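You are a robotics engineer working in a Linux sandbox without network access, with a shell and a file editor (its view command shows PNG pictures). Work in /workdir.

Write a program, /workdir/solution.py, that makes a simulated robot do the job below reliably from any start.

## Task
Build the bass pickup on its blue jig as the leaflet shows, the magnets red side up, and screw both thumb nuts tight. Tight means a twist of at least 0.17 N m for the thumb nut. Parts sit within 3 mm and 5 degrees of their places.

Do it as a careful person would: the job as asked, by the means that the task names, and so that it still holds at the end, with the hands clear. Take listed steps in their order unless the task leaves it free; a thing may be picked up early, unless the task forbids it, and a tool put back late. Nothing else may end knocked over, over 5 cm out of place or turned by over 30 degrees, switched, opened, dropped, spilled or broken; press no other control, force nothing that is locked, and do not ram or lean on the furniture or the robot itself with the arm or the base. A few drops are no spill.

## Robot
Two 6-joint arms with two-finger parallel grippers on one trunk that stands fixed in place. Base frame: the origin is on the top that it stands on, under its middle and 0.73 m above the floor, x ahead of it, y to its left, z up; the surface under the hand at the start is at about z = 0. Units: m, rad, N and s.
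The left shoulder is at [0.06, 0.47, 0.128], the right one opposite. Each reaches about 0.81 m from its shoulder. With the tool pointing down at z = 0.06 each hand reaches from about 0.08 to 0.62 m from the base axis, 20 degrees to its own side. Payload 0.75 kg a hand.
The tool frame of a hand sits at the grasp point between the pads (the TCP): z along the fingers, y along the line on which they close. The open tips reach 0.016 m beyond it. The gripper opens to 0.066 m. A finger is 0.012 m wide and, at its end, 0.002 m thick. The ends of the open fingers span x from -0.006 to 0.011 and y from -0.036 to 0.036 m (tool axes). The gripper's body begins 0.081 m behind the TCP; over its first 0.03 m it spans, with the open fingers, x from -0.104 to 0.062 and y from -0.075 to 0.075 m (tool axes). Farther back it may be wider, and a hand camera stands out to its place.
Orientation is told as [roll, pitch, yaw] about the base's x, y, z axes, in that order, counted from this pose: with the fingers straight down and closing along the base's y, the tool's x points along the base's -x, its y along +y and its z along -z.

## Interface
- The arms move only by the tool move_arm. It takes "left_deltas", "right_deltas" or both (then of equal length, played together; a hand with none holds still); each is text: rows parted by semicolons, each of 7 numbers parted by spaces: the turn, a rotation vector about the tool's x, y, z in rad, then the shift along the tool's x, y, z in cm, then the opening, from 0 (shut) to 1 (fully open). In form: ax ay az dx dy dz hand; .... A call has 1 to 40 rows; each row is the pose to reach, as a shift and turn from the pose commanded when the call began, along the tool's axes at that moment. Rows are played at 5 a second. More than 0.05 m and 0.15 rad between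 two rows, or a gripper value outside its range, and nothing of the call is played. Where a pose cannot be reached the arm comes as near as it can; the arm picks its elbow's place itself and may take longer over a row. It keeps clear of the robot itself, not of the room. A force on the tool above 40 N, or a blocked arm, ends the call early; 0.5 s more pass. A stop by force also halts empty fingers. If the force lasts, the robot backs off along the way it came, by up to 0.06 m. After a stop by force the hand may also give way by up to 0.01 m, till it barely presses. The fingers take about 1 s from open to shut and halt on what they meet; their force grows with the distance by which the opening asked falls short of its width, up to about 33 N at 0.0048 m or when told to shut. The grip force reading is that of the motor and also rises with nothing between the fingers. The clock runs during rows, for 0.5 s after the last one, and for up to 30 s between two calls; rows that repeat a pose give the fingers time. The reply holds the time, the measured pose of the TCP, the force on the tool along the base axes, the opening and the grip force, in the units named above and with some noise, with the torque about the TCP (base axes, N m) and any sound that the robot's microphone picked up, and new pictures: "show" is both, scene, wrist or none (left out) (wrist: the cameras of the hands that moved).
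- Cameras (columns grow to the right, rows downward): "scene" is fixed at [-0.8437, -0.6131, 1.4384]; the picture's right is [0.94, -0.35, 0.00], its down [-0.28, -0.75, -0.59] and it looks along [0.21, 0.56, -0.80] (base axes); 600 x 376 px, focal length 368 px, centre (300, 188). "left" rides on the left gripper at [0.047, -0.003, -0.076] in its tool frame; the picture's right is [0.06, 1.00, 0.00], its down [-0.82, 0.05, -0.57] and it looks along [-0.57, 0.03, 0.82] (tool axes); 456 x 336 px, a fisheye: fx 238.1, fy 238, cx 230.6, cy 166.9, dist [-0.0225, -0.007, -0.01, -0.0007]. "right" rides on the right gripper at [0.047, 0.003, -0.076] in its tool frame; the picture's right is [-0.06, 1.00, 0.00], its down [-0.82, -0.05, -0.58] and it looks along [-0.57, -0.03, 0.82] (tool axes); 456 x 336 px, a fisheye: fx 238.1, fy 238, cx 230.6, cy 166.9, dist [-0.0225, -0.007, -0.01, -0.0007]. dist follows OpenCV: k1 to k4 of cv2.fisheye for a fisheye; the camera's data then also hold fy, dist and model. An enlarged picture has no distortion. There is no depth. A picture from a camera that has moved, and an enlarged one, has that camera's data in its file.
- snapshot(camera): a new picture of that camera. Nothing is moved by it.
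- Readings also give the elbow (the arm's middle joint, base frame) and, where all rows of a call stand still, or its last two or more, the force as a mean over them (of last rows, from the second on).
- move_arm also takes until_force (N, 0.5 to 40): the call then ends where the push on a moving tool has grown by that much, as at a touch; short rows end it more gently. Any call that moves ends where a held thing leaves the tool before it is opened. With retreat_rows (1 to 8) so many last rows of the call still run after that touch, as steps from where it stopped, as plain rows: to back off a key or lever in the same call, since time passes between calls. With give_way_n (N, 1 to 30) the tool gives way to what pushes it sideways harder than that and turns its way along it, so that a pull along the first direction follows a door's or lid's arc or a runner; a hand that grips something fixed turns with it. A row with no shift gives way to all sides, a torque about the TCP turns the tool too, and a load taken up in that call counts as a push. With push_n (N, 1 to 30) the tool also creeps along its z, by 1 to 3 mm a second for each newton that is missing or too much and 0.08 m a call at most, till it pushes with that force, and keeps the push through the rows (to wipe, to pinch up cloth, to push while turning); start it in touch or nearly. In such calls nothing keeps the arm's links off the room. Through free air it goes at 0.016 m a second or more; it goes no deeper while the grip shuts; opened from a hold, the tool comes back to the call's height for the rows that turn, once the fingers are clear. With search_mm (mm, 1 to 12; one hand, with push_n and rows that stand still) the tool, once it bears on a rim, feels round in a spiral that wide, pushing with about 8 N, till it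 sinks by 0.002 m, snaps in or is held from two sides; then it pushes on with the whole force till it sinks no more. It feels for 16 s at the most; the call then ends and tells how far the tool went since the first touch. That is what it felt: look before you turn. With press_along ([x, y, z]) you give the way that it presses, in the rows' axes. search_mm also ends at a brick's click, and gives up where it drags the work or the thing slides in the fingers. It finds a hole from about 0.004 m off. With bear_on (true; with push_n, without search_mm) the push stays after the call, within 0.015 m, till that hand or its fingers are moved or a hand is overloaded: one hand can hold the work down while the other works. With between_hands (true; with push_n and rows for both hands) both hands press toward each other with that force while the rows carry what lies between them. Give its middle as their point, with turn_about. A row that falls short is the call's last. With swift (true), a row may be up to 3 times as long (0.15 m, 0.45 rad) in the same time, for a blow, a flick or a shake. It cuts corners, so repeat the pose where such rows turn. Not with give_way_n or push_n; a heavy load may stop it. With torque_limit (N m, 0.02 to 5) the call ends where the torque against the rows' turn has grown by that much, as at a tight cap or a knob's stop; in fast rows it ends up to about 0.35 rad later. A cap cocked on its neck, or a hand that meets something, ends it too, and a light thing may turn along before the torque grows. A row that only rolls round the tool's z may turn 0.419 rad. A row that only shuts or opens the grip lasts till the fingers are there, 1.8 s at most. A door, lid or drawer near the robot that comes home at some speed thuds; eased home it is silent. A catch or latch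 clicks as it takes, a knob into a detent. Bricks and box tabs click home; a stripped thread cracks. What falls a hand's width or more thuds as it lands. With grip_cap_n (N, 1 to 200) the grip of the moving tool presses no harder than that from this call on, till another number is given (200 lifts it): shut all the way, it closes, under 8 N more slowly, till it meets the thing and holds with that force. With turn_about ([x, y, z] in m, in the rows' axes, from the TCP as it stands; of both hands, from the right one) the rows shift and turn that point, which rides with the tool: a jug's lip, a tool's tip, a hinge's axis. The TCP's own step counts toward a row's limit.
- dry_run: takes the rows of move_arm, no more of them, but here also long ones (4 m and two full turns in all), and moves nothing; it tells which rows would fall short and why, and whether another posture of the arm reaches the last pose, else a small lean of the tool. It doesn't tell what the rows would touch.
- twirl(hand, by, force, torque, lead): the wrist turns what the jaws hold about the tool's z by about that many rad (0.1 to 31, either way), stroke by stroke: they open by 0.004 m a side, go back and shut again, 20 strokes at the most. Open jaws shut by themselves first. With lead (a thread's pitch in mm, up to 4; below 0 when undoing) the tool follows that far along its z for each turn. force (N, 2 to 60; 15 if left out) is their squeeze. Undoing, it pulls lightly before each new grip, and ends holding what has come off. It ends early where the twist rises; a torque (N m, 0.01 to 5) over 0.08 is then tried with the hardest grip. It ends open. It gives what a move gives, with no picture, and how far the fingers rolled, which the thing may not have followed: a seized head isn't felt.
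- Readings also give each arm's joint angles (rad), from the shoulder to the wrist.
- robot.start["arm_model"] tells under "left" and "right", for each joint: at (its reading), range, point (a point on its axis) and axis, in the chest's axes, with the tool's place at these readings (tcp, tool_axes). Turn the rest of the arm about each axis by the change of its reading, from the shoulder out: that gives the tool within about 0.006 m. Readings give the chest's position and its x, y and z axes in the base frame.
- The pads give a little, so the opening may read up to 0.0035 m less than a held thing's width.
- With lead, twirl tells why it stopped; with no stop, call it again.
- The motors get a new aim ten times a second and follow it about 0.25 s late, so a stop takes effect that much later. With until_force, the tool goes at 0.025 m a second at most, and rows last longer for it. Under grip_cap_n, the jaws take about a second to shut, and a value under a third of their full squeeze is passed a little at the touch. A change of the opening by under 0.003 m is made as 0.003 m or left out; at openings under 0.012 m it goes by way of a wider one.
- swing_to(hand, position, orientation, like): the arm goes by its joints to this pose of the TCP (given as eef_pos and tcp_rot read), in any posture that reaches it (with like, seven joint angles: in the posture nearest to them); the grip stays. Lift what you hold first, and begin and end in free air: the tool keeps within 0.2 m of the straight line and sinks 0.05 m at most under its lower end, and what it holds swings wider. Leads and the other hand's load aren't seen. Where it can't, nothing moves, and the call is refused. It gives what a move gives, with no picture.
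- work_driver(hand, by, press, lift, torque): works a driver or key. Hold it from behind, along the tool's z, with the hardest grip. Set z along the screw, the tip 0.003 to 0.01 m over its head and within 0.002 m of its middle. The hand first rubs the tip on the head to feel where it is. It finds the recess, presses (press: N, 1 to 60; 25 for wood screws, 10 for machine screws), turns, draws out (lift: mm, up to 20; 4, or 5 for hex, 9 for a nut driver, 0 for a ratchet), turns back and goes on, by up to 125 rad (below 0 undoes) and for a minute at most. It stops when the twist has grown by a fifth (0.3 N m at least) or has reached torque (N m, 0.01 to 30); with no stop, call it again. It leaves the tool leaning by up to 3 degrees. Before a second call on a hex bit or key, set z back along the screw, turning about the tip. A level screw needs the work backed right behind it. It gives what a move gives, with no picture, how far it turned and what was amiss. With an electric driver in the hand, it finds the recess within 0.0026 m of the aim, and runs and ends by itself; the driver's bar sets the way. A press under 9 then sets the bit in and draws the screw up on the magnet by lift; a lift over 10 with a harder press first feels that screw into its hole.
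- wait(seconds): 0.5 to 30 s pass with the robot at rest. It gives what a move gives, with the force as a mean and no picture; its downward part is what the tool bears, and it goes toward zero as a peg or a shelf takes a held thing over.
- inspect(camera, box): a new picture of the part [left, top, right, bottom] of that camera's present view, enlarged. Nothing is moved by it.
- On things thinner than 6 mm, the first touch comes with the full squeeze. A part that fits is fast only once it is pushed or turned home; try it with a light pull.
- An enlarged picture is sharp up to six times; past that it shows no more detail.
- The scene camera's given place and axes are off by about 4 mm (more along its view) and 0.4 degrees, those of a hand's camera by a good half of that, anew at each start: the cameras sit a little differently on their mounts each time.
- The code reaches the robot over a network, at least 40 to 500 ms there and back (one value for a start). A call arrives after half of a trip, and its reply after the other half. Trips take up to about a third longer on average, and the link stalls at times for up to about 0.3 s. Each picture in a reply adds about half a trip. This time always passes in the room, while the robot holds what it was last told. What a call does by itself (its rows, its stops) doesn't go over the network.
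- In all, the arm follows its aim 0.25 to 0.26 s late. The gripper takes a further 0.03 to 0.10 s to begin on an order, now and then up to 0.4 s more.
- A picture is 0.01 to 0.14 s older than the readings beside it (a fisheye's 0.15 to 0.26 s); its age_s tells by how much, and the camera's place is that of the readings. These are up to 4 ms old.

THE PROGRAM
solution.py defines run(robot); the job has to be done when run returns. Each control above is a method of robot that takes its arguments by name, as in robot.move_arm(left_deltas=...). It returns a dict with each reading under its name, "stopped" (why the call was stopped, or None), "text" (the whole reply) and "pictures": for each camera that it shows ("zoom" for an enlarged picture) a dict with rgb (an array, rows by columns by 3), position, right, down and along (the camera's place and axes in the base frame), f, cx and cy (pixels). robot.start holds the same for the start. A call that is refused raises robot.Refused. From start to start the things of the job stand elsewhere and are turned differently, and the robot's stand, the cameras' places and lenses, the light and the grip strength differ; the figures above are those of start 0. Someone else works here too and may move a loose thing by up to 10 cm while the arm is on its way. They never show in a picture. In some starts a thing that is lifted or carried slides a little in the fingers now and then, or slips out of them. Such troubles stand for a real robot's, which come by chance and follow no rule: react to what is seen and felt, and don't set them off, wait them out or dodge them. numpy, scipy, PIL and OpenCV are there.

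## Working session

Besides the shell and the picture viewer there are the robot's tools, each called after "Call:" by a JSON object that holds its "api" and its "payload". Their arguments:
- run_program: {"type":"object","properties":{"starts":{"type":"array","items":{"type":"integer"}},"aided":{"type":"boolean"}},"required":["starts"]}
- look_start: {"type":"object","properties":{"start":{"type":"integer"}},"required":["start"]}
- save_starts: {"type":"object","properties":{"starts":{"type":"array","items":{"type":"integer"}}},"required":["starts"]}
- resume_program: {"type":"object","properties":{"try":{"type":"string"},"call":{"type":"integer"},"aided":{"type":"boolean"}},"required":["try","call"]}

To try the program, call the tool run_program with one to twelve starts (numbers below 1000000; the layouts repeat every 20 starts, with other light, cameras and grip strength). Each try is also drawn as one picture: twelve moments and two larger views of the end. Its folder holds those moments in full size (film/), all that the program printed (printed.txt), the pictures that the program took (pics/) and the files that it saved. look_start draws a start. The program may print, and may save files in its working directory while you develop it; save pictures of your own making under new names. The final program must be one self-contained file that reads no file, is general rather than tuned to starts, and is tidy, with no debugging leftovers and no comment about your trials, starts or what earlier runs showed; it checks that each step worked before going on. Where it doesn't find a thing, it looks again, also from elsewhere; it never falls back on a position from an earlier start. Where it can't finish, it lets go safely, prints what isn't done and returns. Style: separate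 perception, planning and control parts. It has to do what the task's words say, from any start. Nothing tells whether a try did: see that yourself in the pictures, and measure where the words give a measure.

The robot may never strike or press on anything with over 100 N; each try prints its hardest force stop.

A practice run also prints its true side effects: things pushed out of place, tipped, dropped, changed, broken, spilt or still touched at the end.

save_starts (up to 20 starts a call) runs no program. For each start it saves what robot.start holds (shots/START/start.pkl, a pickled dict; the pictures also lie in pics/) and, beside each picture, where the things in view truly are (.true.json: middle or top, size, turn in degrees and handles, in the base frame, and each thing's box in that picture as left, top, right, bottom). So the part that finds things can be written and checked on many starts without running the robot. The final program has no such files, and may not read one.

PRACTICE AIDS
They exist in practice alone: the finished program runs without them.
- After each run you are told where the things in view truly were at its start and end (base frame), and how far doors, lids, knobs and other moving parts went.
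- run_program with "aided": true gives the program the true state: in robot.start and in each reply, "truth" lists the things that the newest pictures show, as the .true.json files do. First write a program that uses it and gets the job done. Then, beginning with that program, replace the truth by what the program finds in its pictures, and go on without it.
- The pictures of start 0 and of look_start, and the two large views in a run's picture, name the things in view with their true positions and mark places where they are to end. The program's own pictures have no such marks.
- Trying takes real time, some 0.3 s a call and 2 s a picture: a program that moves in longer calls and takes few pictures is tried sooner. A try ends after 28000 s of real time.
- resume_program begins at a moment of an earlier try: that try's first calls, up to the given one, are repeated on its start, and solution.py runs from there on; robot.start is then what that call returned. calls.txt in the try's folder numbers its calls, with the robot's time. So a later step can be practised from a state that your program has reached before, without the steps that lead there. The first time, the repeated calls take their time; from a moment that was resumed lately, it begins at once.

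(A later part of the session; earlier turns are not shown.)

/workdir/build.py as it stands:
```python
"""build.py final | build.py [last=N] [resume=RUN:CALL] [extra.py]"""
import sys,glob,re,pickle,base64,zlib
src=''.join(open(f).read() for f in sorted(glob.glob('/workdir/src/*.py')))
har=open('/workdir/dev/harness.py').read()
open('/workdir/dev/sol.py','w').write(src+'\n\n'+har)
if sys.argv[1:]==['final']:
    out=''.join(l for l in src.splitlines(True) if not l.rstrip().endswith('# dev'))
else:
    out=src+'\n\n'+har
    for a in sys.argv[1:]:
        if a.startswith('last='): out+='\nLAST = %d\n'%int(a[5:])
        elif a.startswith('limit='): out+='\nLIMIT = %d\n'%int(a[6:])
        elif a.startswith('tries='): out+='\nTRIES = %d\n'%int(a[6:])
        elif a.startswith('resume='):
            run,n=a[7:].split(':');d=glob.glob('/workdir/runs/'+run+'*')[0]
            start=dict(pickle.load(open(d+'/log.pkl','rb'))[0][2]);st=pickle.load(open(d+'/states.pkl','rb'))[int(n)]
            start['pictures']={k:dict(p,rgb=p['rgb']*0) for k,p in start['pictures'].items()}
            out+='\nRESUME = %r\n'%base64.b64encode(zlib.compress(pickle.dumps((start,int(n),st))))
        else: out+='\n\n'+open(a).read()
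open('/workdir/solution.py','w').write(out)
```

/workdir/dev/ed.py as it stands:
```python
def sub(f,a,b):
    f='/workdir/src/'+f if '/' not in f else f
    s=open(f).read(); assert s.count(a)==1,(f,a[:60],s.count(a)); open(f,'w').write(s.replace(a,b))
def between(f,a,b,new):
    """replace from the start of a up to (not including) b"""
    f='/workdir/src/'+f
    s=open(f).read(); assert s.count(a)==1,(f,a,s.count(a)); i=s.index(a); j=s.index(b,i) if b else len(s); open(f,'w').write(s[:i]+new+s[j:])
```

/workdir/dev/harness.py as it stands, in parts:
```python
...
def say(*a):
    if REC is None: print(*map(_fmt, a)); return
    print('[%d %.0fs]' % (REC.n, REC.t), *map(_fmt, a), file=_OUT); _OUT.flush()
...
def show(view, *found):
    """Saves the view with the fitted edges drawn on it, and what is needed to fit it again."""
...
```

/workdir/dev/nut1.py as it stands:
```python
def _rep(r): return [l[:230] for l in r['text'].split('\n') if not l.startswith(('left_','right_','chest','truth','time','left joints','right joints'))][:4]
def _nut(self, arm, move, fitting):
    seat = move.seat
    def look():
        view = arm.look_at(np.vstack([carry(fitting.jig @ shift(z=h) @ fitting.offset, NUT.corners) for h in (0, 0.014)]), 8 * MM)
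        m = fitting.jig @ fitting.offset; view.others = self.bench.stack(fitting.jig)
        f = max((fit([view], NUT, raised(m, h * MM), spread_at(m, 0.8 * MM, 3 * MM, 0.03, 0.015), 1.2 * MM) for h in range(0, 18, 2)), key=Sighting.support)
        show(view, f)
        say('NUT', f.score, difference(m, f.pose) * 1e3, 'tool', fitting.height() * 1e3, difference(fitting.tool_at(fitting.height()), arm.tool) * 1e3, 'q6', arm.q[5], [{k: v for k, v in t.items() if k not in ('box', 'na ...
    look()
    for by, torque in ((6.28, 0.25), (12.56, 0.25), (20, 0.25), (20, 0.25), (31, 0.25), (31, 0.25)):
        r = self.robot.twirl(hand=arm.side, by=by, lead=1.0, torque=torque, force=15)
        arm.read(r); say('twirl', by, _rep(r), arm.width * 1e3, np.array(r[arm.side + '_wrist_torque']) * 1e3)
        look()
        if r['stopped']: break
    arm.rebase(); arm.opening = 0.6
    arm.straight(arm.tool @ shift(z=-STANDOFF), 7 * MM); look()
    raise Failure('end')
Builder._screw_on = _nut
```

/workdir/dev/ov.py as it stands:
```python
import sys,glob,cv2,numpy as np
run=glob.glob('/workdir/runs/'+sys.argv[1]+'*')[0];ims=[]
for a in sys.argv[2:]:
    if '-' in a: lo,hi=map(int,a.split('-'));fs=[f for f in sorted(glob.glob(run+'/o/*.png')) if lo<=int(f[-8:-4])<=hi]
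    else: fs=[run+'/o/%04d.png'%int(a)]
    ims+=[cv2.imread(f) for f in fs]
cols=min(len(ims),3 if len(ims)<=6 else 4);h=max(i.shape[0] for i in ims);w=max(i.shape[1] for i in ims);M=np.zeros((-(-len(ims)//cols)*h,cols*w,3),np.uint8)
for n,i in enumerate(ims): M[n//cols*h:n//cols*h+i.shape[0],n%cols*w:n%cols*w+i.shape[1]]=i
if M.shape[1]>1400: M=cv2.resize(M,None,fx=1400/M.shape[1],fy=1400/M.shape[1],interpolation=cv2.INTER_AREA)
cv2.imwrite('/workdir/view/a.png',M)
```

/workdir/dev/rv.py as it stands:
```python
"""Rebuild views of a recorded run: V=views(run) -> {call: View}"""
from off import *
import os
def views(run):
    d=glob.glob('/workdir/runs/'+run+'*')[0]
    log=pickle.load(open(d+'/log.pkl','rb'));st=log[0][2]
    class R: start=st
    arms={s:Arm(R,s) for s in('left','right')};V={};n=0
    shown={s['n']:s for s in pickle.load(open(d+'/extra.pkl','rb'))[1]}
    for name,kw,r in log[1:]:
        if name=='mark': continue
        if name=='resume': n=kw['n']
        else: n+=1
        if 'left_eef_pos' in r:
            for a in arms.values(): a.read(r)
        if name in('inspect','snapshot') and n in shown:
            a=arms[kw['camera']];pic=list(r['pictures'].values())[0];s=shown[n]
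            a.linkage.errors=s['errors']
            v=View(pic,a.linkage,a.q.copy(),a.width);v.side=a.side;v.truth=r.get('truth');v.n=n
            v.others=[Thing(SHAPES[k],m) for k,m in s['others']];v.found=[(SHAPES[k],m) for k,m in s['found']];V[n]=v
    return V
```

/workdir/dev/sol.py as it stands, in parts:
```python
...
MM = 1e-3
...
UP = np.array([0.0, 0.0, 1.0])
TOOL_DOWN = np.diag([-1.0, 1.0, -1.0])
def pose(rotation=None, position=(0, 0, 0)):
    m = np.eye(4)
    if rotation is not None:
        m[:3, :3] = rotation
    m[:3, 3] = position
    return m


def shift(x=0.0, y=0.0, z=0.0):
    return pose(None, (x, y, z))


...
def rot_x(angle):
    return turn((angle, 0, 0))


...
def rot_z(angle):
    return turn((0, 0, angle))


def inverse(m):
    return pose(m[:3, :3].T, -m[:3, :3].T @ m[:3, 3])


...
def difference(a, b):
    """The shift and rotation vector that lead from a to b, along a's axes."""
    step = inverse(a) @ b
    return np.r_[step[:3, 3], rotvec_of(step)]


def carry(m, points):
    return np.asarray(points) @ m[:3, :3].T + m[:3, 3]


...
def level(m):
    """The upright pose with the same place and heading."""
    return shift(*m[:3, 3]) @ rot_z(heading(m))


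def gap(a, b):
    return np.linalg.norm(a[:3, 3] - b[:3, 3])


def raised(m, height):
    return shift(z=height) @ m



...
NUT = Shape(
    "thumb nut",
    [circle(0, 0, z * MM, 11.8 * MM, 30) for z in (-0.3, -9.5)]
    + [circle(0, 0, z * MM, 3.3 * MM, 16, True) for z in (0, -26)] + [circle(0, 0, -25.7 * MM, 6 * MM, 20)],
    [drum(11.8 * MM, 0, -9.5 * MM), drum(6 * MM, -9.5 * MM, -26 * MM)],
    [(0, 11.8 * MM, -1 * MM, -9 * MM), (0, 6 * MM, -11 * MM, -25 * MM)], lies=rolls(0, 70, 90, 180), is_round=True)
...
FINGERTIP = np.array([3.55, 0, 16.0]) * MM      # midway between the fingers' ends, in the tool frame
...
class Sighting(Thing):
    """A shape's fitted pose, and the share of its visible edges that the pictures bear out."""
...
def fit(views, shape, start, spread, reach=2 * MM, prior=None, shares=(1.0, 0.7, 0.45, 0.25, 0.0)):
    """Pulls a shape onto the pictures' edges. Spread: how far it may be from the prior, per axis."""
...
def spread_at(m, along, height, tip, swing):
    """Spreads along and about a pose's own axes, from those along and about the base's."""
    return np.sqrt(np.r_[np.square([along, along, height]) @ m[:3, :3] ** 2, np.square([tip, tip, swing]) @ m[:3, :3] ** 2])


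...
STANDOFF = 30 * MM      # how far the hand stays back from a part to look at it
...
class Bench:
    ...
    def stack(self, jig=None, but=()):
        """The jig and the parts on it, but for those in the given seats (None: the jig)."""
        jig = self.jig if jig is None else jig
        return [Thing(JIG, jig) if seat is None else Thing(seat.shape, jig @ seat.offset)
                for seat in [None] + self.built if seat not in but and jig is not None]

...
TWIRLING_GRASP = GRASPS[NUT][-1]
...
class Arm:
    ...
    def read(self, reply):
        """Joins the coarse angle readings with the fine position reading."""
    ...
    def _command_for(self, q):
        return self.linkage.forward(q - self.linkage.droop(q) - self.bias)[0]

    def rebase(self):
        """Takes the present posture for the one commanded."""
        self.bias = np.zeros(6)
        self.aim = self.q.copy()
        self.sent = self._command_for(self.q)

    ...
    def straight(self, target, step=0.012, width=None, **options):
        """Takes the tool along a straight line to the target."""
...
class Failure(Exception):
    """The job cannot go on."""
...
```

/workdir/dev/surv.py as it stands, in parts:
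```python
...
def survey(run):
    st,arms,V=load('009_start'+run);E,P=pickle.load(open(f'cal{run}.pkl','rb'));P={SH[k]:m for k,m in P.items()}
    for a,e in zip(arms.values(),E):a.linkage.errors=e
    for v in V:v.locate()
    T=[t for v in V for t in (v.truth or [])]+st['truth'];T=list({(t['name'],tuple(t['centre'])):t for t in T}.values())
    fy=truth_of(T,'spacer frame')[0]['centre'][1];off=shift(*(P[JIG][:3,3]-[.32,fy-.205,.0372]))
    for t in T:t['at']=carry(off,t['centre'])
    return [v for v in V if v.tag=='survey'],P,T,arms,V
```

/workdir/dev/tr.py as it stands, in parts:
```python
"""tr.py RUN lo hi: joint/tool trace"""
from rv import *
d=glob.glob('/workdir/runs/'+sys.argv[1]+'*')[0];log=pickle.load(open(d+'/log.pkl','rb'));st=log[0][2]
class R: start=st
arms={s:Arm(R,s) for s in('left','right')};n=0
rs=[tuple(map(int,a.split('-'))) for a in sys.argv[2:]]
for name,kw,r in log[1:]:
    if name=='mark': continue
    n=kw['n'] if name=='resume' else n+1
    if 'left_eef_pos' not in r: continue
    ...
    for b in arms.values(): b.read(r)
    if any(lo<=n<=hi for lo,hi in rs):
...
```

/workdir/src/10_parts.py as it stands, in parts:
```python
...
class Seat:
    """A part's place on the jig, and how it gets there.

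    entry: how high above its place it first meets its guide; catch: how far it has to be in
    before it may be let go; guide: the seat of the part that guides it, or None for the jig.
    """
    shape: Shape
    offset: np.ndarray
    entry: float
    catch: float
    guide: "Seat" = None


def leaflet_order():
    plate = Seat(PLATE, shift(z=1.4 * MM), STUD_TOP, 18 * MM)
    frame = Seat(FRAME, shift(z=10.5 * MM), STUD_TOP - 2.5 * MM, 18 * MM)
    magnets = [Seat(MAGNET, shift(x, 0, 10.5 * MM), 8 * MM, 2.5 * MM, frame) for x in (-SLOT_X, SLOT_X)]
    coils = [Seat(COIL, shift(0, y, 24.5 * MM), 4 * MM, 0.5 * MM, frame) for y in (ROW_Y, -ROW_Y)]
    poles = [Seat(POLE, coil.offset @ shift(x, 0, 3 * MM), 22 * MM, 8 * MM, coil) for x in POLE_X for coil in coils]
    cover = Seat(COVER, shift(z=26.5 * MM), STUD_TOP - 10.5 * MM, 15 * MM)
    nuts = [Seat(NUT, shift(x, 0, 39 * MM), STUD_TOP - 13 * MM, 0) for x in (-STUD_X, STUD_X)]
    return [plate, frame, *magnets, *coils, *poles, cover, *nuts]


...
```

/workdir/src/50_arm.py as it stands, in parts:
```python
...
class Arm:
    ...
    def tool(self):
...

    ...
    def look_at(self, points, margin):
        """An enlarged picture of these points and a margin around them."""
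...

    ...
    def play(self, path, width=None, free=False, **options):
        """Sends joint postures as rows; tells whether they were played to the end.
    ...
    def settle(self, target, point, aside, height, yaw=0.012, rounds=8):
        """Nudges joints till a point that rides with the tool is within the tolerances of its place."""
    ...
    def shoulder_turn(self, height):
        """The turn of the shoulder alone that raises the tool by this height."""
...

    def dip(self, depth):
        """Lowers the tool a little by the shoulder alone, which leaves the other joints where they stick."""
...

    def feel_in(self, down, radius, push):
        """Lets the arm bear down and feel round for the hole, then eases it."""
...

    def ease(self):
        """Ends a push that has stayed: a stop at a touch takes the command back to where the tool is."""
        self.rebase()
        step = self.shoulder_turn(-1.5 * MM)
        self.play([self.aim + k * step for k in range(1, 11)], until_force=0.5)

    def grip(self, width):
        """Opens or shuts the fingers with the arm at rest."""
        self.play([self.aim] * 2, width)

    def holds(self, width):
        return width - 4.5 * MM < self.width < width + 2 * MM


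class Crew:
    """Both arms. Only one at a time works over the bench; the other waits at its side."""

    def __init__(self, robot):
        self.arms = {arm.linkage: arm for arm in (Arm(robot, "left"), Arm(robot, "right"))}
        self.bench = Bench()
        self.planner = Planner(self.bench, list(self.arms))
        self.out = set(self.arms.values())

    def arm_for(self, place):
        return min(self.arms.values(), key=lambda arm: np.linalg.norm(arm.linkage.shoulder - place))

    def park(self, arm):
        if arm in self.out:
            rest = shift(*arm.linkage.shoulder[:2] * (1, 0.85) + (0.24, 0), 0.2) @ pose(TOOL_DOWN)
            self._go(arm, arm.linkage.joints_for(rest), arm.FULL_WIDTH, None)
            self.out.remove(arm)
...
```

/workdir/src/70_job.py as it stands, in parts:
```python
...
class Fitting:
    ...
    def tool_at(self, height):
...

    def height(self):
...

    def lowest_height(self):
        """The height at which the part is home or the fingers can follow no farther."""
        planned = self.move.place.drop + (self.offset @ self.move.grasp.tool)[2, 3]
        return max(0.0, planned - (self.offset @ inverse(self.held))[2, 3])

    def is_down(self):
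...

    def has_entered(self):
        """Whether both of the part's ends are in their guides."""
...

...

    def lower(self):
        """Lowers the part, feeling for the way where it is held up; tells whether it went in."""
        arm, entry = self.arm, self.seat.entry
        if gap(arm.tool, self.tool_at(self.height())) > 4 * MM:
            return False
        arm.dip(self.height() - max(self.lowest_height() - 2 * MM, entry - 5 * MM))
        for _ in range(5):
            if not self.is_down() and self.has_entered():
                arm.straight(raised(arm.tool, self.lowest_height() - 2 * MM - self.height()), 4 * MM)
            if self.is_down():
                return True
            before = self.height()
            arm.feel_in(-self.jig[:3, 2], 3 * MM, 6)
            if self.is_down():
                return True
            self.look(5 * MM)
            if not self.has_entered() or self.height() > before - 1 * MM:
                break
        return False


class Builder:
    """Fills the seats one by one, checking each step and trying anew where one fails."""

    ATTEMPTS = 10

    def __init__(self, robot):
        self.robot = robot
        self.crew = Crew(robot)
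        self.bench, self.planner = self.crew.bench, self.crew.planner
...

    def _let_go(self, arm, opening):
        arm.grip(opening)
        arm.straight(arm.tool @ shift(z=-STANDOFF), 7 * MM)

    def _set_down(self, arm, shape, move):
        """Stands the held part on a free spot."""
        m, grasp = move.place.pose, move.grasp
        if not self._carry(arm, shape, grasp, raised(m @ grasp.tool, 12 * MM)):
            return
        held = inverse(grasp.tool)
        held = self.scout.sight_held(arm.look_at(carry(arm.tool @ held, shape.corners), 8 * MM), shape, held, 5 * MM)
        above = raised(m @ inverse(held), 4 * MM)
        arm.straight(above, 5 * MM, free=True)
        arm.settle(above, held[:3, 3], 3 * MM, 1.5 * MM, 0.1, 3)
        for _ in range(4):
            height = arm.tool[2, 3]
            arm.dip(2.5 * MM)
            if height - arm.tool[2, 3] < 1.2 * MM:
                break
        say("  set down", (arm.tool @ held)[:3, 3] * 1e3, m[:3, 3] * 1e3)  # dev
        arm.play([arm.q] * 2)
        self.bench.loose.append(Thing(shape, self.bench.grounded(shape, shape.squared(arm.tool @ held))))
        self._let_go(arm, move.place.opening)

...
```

```bash
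cd /workdir/dev; python3 tr.py 018_start5 450-454 464-467 469-471; python3 - <<'EOF'
from ed import *
sub('10_parts.py','''    before it may be let go; guide: the seat of the part that guides it, or None for the jig.
''','''    before it may be let go; guide: the seat of the part that guides it, or None for the jig;
    thread: how much of the way it has to be screwed.
''')
sub('10_parts.py','''    guide: "Seat" = None
''','''    guide: "Seat" = None
    thread: float = 0.0
''')
sub('10_parts.py','STUD_TOP - 13 * MM, 0) for','STUD_TOP - 13 * MM, 0, thread=5.5 * MM) for')
sub('70_job.py','return max(0.0, planned','return max(self.seat.thread, planned')
s=open('nut1.py').read()
s=s.replace('''    arm.rebase(); arm.opening = 0.6
''','''    def swing():
        c = arm._command_for(arm.q); t0 = arm.tool
        r = self.robot.swing_to(hand=arm.side, position=[float(v) for v in c[:3, 3]], orientation=[float(v) for v in Rotation.from_matrix(c[:3, :3] @ TOOL_DOWN).as_euler('xyz')], like=list(arm.reply[arm.side + '_joint angles']))
        arm.read(r); arm.aim = arm.q.copy(); arm.sent = c; say('swing', _rep(r), difference(t0, arm.tool) * 1e3)
    arm.rebase(); arm.opening = arm.width / 0.066
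    t = arm.tool @ shift(z=-STANDOFF); arm.straight(t, 7 * MM); say('retreat miss', difference(t, arm.tool) * 1e3); look()
    arm.rebase(); swing(); t = arm.tool @ shift(z=-0.02); arm.straight(t, 7 * MM); say('miss', difference(t, arm.tool) * 1e3)
    raise Failure('end')
''').replace('''    arm.straight(arm.tool @ shift(z=-STANDOFF), 7 * MM); look()
    raise Failure('end')
''','')
open('nut1.py','w').write(s)
EOF
cd ..; python3 build.py last=16 tries=1 limit=800 resume=016_start5:429 dev/nut1.py
```

```text
450 move_ l {} cmd [ -0.24   0.19 -10.97] moved [ 0.1  -0.4  -5.41] dq [ -0.   2.  16.   1. -25.  -0.] w 22.7 F [0.0, 0.2, 6.5] 
451 move_ l {'push_n': 6, 'search_mm': 3.0} cmd [0. 0. 0.] moved [-0.1  -0.   -0.99] dq [ 0.  0.  3.  0. -4. -2.] w 22.7 F [-2.2, 5.4, 4.6] 
452 move_ l {} cmd [ -0.95   1.34 -14.99] moved [-0.   -0.09  0.  ] dq [ 0.  0. -0.  0. -0.  0.] w 22.7 F [-0.5, 0.5, 1.4] : the force on the too
454 move_ l {} cmd [ 0.28  0.2  11.95] moved [-0.89 -0.    1.88] dq [  2.  11. -24.  -1.  35.   2.] w 22.6 F [0.8, -1.3, -12.5] 
464 move_ l {'push_n': 6, 'search_mm': 3.0} cmd [0. 0. 0.] moved [-0.59  1.69 -2.61] dq [  -1.  -64.  111.    0. -143.   -3.] w 22.9 F [4.7, -5.5, -3.1] 
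465 move_ l {} cmd [ -0.92   1.32 -15.  ] moved [ 0.01 -0.12  0.01] dq [ 0.  0. -1. -0.  1. -1.] w 22.7 F [-0.1, 0.0, 1.0] : the force on the too
467 move_ l {} cmd [-0.04  0.12 -6.99] moved [-0.    0.1  -0.19] dq [-0. -4.  7.  1. -9.  0.] w 22.9 F [-1.7, 1.8, 7.3] 
469 move_ l {} cmd [ -0.96   1.35 -15.01] moved [ 0.    0.28 -0.21] dq [-0. -1.  2. -0. -1. -0.] w 23.1 F [-0.2, 0.4, 1.7] : the force on the too
471 move_ l {} cmd [ 1.01 -0.76 12.86] moved [ 0.5 -1.3  1.7] dq [  -2.   67. -113.    6.  150.   56.] w 22.5 F [3.6, -4.7, -11.9] 
```

Call:
{"api": "resume_program", "payload": {"try": "016_start5", "call": 429, "aided": true}}

```text
start 5: the program ran to its end; ended at 1116 s after 32 calls; force stops 0; side effects: none; picture: runs/019_start5/film.png
truly, at the start (base frame, m): baseplate middle [0.23, 0.24, 0.021], turned -90.0 degrees; spacer frame middle [0.315, 0.24, 0.024], turned -90.0 degrees; bar magnet middle [0.388, 0.275, 0.023], turned -90.0 degrees; bar magnet middle [0.388, 0.205, 0.023], turned -90.0 degrees; wound coil middle [0.267, -0.168, 0.025], turned -132.0 degrees; wound coil middle [0.467, -0.222, 0.021], turned 95.0 degrees; pole piece middle [0.265, 0.146, 0.025], turned -55.0 degrees; pole piece middle [0.43, -0.244, 0.025], turned 30.0 degrees; pole piece middle [0.314, -0.233, 0.025], turned -13.0 degrees; pole piece middle [0.179, -0.205, 0.025], turned -115.0 degrees; pole piece middle [0.439, -0.117, 0.025], turned -172.0 degrees; pole piece middle [0.354, -0.335, 0.025], turned -169.0 degrees; pole piece middle [0.194, -0.179, 0.025], turned 78.0 degrees; pole piece middle [0.162, -0.099, 0.013], turned 172.0 degrees; pickup cover middle [0.447, 0.081, 0.02], turned -104.0 degrees; thumb nut middle [0.196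, 0.029, 0.025], turned -156.0 degrees
truly, at the end (base frame, m): baseplate middle [0.32, 0.035, 0.041], turned -90.0 degrees; spacer frame middle [0.32, 0.035, 0.046], turned -90.0 degrees; wound coil middle [0.331, 0.035, 0.055], turned 90.0 degrees; wound coil middle [0.308, 0.034, 0.055], turned -90.0 degrees; pole piece middle [0.331, 0.063, 0.055], turned 18.0 degrees; pole piece middle [0.332, 0.006, 0.055], turned 125.0 degrees; pole piece middle [0.331, 0.025, 0.055], turned -34.0 degrees; pole piece middle [0.308, 0.025, 0.055], turned -123.0 degrees; pole piece middle [0.331, 0.044, 0.055], turned -146.0 degrees; pole piece middle [0.309, 0.006, 0.055], turned 175.0 degrees; pole piece middle [0.308, 0.044, 0.055], turned -11.0 degrees; pole piece middle [0.308, 0.063, 0.055], turned 57.0 degrees; pickup cover middle [0.32, 0.034, 0.059], turned 90.0 degrees; thumb nut middle [0.32, 0.095, 0.066], turned 28.0 degrees; thumb nut middle [0.189, -0.029, 0.025], turned -91.0 degrees; teal t-shirt middle [0.29, -0.456, 0.035], its own corners (two of the hem, then the upper outer ends) [[0.285, -0.537, 0.002], [0.267, -0.461, 0.001], [0.388, -0.44, 0.001], [0.217, -0.517, 0.003]], the middle of its top edge [0.343, -0.364, 0.002], 17% lying open
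Not finished: end
```

```bash
cd /workdir; cut -c1-520 runs/019_start5/dev.txt | grep -v "   settle" | tail -n +8 | sed "s/'centre'//; s/, 'foot_top_z'//"; cd dev; python3 tr.py 019_start5 450-462
```

```text
[442 865s]   stack jig 0.97 23 [-0.1 0.2 0.2 -0.3 1.2 1.6]
[445 871s]   in 12.20 5.50 [-0.3 0.3 -0.0 -6.7 0.4 -1.8]
[445 871s]   in 12.20 5.50 [-0.3 0.3 -0.0 -6.7 0.4 -1.8]
[446 889s]    felt ([0.3 0.3 -1.5]) [-7.6 0.6 6.9] 22.70
[447 890s]    STOP row 2 (left hand): the force on the tool changed by as much as was asked; the commanded pose now lies on the row's line, as far along as the tool got ()
[447 890s]   in 4.19 5.50 [-0.2 0.2 -0.0 9.1 13.6 35.7]
[448 890s] NUT 0.62 [-0.3 0.1 5.7 -1.0 -2.4 0.0] tool 4.19 [-0.2 0.2 -0.0 9.1 13.6 35.7] q6 1.45 ({: [0.32, 0.095, 0.072], 'yaw': 63.0, 'tilt': 0: [0.059, 0.085]})
[449 909s] twirl 6.28 (fingers rolled: 6.283 strokes: 3) 35.90 [-30.0 0.0 20.0]
[450 909s] NUT 0.66 [-0.1 0.0 4.9 3.0 -3.1 -0.0] tool 1.57 [-1.4 1.4 0.0 -26.5 10.1 -3119.6] q6 -1.68 ({: [0.32, 0.095, 0.071], 'yaw': 63.0, 'tilt': 0: [0.058, 0.084]})
[451 958s] twirl 12.56 (fingers rolled: 12.566 strokes: 5) 35.90 [-60.0 -10.0 20.0]
[452 958s] NUT 0.67 [0.0 -0.0 3.2 12.7 -4.3 0.0] tool -2.52 [-1.7 2.3 -0.0 36.4 10.3 3115.0] q6 -1.64 ({: [0.32, 0.095, 0.069], 'yaw': 66.0, 'tilt': 0: [0.056, 0.082]})
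[453 1051s] twirl 20 (fingers rolled: 16.755 strokes: 7) 65.80 [10.0 -10.0 -20.0]
[454 1051s] NUT 0.72 [-0.2 -0.3 0.1 -6.4 7.4 -0.0] tool -1.76 [-1.2 -2.1 0.0 -13.0 10.6 -2123.6] q6 -2.68 ({: [0.32, 0.095, 0.067], 'yaw': 140.0, 'tilt': 0: [0.054, 0.08]})
[455 1104s] twirl 20 (fingers rolled: 5.655 strokes: 4 stopped: it turns too hard, or the strokes slip, at about 0.18 N m) 65.80 [-10.0 -10.0 -10.0]
[456 1104s] NUT 0.65 [-0.2 0.1 -0.0 -1.3 -4.3 -0.0] tool -2.97 [-0.1 0.3 0.0 20.3 -22.7 2938.8] q6 -1.45 ({: [0.32, 0.095, 0.066], 'yaw': 28.0, 'tilt': 0: [0.053, 0.079]})
[457 1107s] retreat miss [-0.7 0.0 2.6 4.3 0.1 2.7]
[458 1107s] NUT 0.67 [-0.0 0.1 0.4 0.2 -17.7 0.0] tool 24.43 [0.4 0.8 -0.0 20.8 -16.4 2941.6] q6 -1.46 ({: [0.32, 0.095, 0.066], 'yaw': 28.0, 'tilt': 0: [0.053, 0.079]})
[459 1108s] swing () [-0.1 0.2 0.0 -1.4 -0.1 0.0]
[460 1110s] miss [-0.3 -0.8 0.7 5.0 -0.5 -0.4]
[460 1110s] FAILURE end
[460 1110s] === STATE 15
[461 1116s] real 680 s, cpu 2 s, 120 MB
451 twirl l {'by': 12.56} cmd [0. 0. 0.] moved [-0.2   0.91 -4.01] dq [-3. 10. -2.  5.  5. 44.] w 35.9 F [-0.8, 1.2, -1.0] 
453 twirl l {'by': 20} cmd [0. 0. 0.] moved [ 1.8  -4.11  0.71] dq [    6.     7.   -14.    -9.    -4. -1036.] w 65.8 F [-1.0, 2.1, -0.2] 
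455 twirl l {'by': 20} cmd [0. 0. 0.] moved [-2.19  1.59 -1.3 ] dq [   2.  -16.   30.   -0.  -28. 1223.] w 65.8 F [-0.5, 0.5, 0.1] rokes slip, at about 0
457 move_ l {} cmd [-0.13  0.45 30.02] moved [-0.6   0.13 27.4 ] dq [  1. -26. -55.   0.  85.  -1.] w 65.8 F [0.7, -1.3, -0.5] 
459 swing l {} cmd [0. 0. 0.] moved [ 0.1  -0.2  -0.01] dq [ 0. -0.  0. -0. -1.  0.] w 65.8 F [-0.1, 0.0, -0.4] 
460 move_ l {} cmd [-0.01  0.07 20.  ] moved [-0.8   0.81 19.31] dq [ -0. -15. -42.   1.  62.   1.] w 65.8 F [-1.8, 2.4, -0.2] 
461 move_ l {} cmd [-24.95 298.61  70.73] moved [-24.4  298.49  70.4 ] dq [-661. -704.  609.  -10.  108. 1757.] w 65.8 F [-0.8, 0.8, 0.4] 
```

```bash
cd /workdir/dev; python3 - <<'EOF'
from ed import *
between('50_arm.py','    def ease','    def grip','''    def ease(self):
        """Ends a push that has stayed after its call, by sending the arm to where it is."""
        self.rebase()
        angles = Rotation.from_matrix(self.sent[:3, :3] @ TOOL_DOWN).as_euler("xyz")
        try:
            self.read(self.robot.swing_to(hand=self.side, position=self.sent[:3, 3].tolist(), orientation=angles.tolist(),
                                          like=list(self.reply[self.side + "_joint angles"])))
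            say("   eased", (self.q - self.aim) * 1e3, self.reply["stopped"])  # dev
        except self.robot.Refused as refusal:
            say("   REFUSED", str(refusal))  # dev
            self.play([self.q + self.shoulder_turn(12 * MM)] * 2)
            self.rebase()

    def relax(self):
        """Stops pressing on whatever holds the arm up."""
        self.play([self.q] * 2)

    def roll(self, angle, step, **options):
        """Turns the hand alone about the fingers' axis; tells whether it got through."""
        for share in np.array_split(np.full(1 + int(abs(angle) / step), np.sign(angle)), 1 + int(abs(angle) / 6.0)):
            part = angle * len(share) / (1 + int(abs(angle) / step))
            rows = "; ".join("0 0 %.5f 0 0 0 %.5f" % (a, self.opening) for a in np.linspace(0, part, len(share) + 1)[1:])
            self.read(self.robot.move_arm(**{self.side + "_deltas": rows}, **options))
            if self.reply["stopped"]:
                return False
            self.aim[5] += part * self.linkage.signs[5]
            self.sent = self.sent @ rot_z(part)
        return True

''')
between('70_job.py','    def lower(self)','class Builder','''    def lower(self):
        """Lowers the part, feeling for the way where it is held up; tells whether it went in."""
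        arm = self.arm
        if gap(arm.tool, self.tool_at(self.height())) > 4 * MM:
            return False
        arm.dip(self.height() - max(self.lowest_height() - 2 * MM, self.seat.entry - 5 * MM))
        for _ in range(6):
            before = self.height()
            if not self.is_down():
                arm.straight(raised(arm.tool, -12 * MM), 4 * MM)
            if not self.is_down() and self.height() > before - 7 * MM:
                arm.feel_in(-self.jig[:3, 2], 3 * MM, 5)
                if not self.is_down():
                    self.look(5 * MM)
                    if not self.has_entered() or self.height() > before - 1 * MM:
                        return False
            if self.is_down():
                return True
        return False


''')
sub('70_job.py','''    def _let_go(self, arm, opening):
''','''    def _let_go(self, arm, opening):
        arm.relax()
''')
sub('70_job.py','''        arm.play([arm.q] * 2)
''','')
open('nut1.py','w').write('''
def _rep(r): return [l[:200] for l in r['text'].split('\\n') if not l.startswith(('left_','right_','chest','truth','time','left joints','right joints'))][:3]
def _nut(self, arm, move, fitting):
    seat = move.seat; sign = arm.linkage.signs[5]; lo, hi = sorted(arm.linkage.limits[5] * sign)
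    say('limits', lo, hi, sign)
    def look(tag=''):
        view = arm.look_at(np.vstack([carry(fitting.jig @ shift(z=h) @ fitting.offset, NUT.corners) for h in (0, 0.008)]), 8 * MM)
        m = fitting.jig @ fitting.offset; view.others = self.bench.stack(fitting.jig)
        f = max((fit([view], NUT, raised(m, h * MM), spread_at(m, 1.5 * MM, 3 * MM, 0.01, 0.015), 1.5 * MM) for h in range(0, 8, 2)), key=Sighting.support)
        show(view, f)
        say('NUT', tag, f.score, (f.pose - m)[:3, 3] * 1e3, 'in tool', (inverse(arm.tool) @ f.pose)[:3, 3] * 1e3, [(t['name'][-3:], t['yaw'], t['foot_top_z'][0] * 1e3) for t in REC.truth if t['name'] in ('thumb nut', 'pickup cover') and t['centre'][2] > 0.05])
        return f
    def status(tag):
        say(tag, 'Tz', arm.reply[arm.side + '_wrist_torque'][2] * 1e3, 'q6', arm.q[5], 'defl', (arm.aim[5] - arm.q[5]) * 1e3, 'w', arm.width * 1e3, arm.reply[arm.side + '_grip_force'], _rep(arm.reply))
    arm.feel_in(-UP, 1 * MM, 3); say('after', fitting.height() * 1e3); t = raised(arm.tool, 0); 
    def regrip():
        arm.relax(); arm.grip(36 * MM); arm.roll(lo + 0.1 - arm.q[5] * sign, 0.4)
        f = look(); target = pose(arm.tool[:3, :3], f.pose[:3, 3]); target = level(target @ rot_x(np.pi)) @ TWIRLING_GRASP.tool
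        if target[:3, 0] @ arm.tool[:3, 0] < 0: target = target @ rot_z(np.pi)
        arm.settle(target, FINGERTIP, 0.7 * MM, 0.8 * MM, 0.2, 4); arm.grip(0)
        return f
    for stroke in range(9):
        regrip()
        through = arm.roll(hi - 0.1 - arm.q[5] * sign, 0.3, torque_limit=0.08); status('stroke %d' % stroke)
        if not through: break
    look('stopped'); arm.ease(); regrip()
    for k in range(10):
        arm.roll(0.25, 0.06); status('step'); look()
        if abs(arm.reply[arm.side + '_wrist_torque'][2]) > 0.42: break
    regrip(); arm.roll(1.0, 0.1, torque_limit=0.25); status('limit .25'); look()
    raise Failure('end')
Builder._screw_on = _nut
''')
EOF
cd ..; python3 build.py last=16 tries=1 limit=800 resume=016_start5:429 dev/nut1.py; python3 dev/ov.py 016_start7 243-293; cp view/a.png view/b.png;  python3 dev/ov.py 016_start8 265-290; grep -A1 "stock pole" runs/016_start8/dev.txt | cut -c1-330
```

```text
[92 183s]  stock pole piece ((0.79 316 -207 24) (0.77 259 -217 23) (0.76 371 -319 24) (0.74 425 -285 24) (0.71 457 -309 26) (0.69 278 -103 22) (0.48 278 -153 23) (0.47 268 -153 18) (0.46 211 -190 9) (0.43 219 -189 20))
[92 183s] === STATE 0
--
[281 558s]  stock pole piece ((0.51 277 -153 8) (0.51 265 -191 9) (0.47 222 -151 10))
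[281 558s] MOVE pole piece 1 [268.3 -152.8 17.6] (right seat cost 1.31 lean 9.00 9.00 open 23.50 drop 6.44 [311.1 55.9 74.8])
```

Call:
{"api": "resume_program", "payload": {"try": "016_start5", "call": 429, "aided": true}}

```text
start 5: the program ran to its end; ended at 1053 s after 114 calls; force stops 0; side effects: none; picture: runs/020_start5/film.png
truly, at the start (base frame, m): baseplate middle [0.23, 0.24, 0.021], turned -90.0 degrees; spacer frame middle [0.315, 0.24, 0.024], turned -90.0 degrees; bar magnet middle [0.388, 0.275, 0.023], turned -90.0 degrees; bar magnet middle [0.388, 0.205, 0.023], turned -90.0 degrees; wound coil middle [0.267, -0.168, 0.025], turned -132.0 degrees; wound coil middle [0.467, -0.222, 0.021], turned 95.0 degrees; pole piece middle [0.265, 0.146, 0.025], turned -55.0 degrees; pole piece middle [0.43, -0.244, 0.025], turned 30.0 degrees; pole piece middle [0.314, -0.233, 0.025], turned -13.0 degrees; pole piece middle [0.179, -0.205, 0.025], turned -115.0 degrees; pole piece middle [0.439, -0.117, 0.025], turned -172.0 degrees; pole piece middle [0.354, -0.335, 0.025], turned -169.0 degrees; pole piece middle [0.194, -0.179, 0.025], turned 78.0 degrees; pole piece middle [0.162, -0.099, 0.013], turned 172.0 degrees; pickup cover middle [0.447, 0.081, 0.02], turned -104.0 degrees; thumb nut middle [0.196, 0.029, 0.025], turned -156.0 degrees
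truly, at the end (base frame, m): baseplate middle [0.323, 0.044, 0.041], turned -89.0 degrees; spacer frame middle [0.322, 0.044, 0.046], turned -89.0 degrees; wound coil middle [0.334, 0.044, 0.056], turned 91.0 degrees; wound coil middle [0.311, 0.044, 0.056], turned -89.0 degrees; pole piece middle [0.334, 0.072, 0.055], turned 18.0 degrees; pole piece middle [0.335, 0.015, 0.055], turned 126.0 degrees; pole piece middle [0.334, 0.034, 0.055], turned -33.0 degrees; pole piece middle [0.311, 0.034, 0.055], turned -123.0 degrees; pole piece middle [0.334, 0.053, 0.055], turned -145.0 degrees; pole piece middle [0.311, 0.015, 0.055], turned 176.0 degrees; pole piece middle [0.311, 0.053, 0.055], turned -10.0 degrees; pole piece middle [0.31, 0.072, 0.055], turned 63.0 degrees; pickup cover middle [0.322, 0.043, 0.059], turned 91.0 degrees; thumb nut middle [0.321, 0.104, 0.066], turned -27.0 degrees; thumb nut middle [0.189, -0.029, 0.025], turned -91.0 degrees; teal t-shirt middle [0.29, -0.456, 0.035], its own corners (two of the hem, then the upper outer ends) [[0.285, -0.537, 0.002], [0.267, -0.461, 0.001], [0.388, -0.44, 0.001], [0.217, -0.517, 0.003]], the middle of its top edge [0.343, -0.364, 0.002], 17% lying open
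Not finished: end
```

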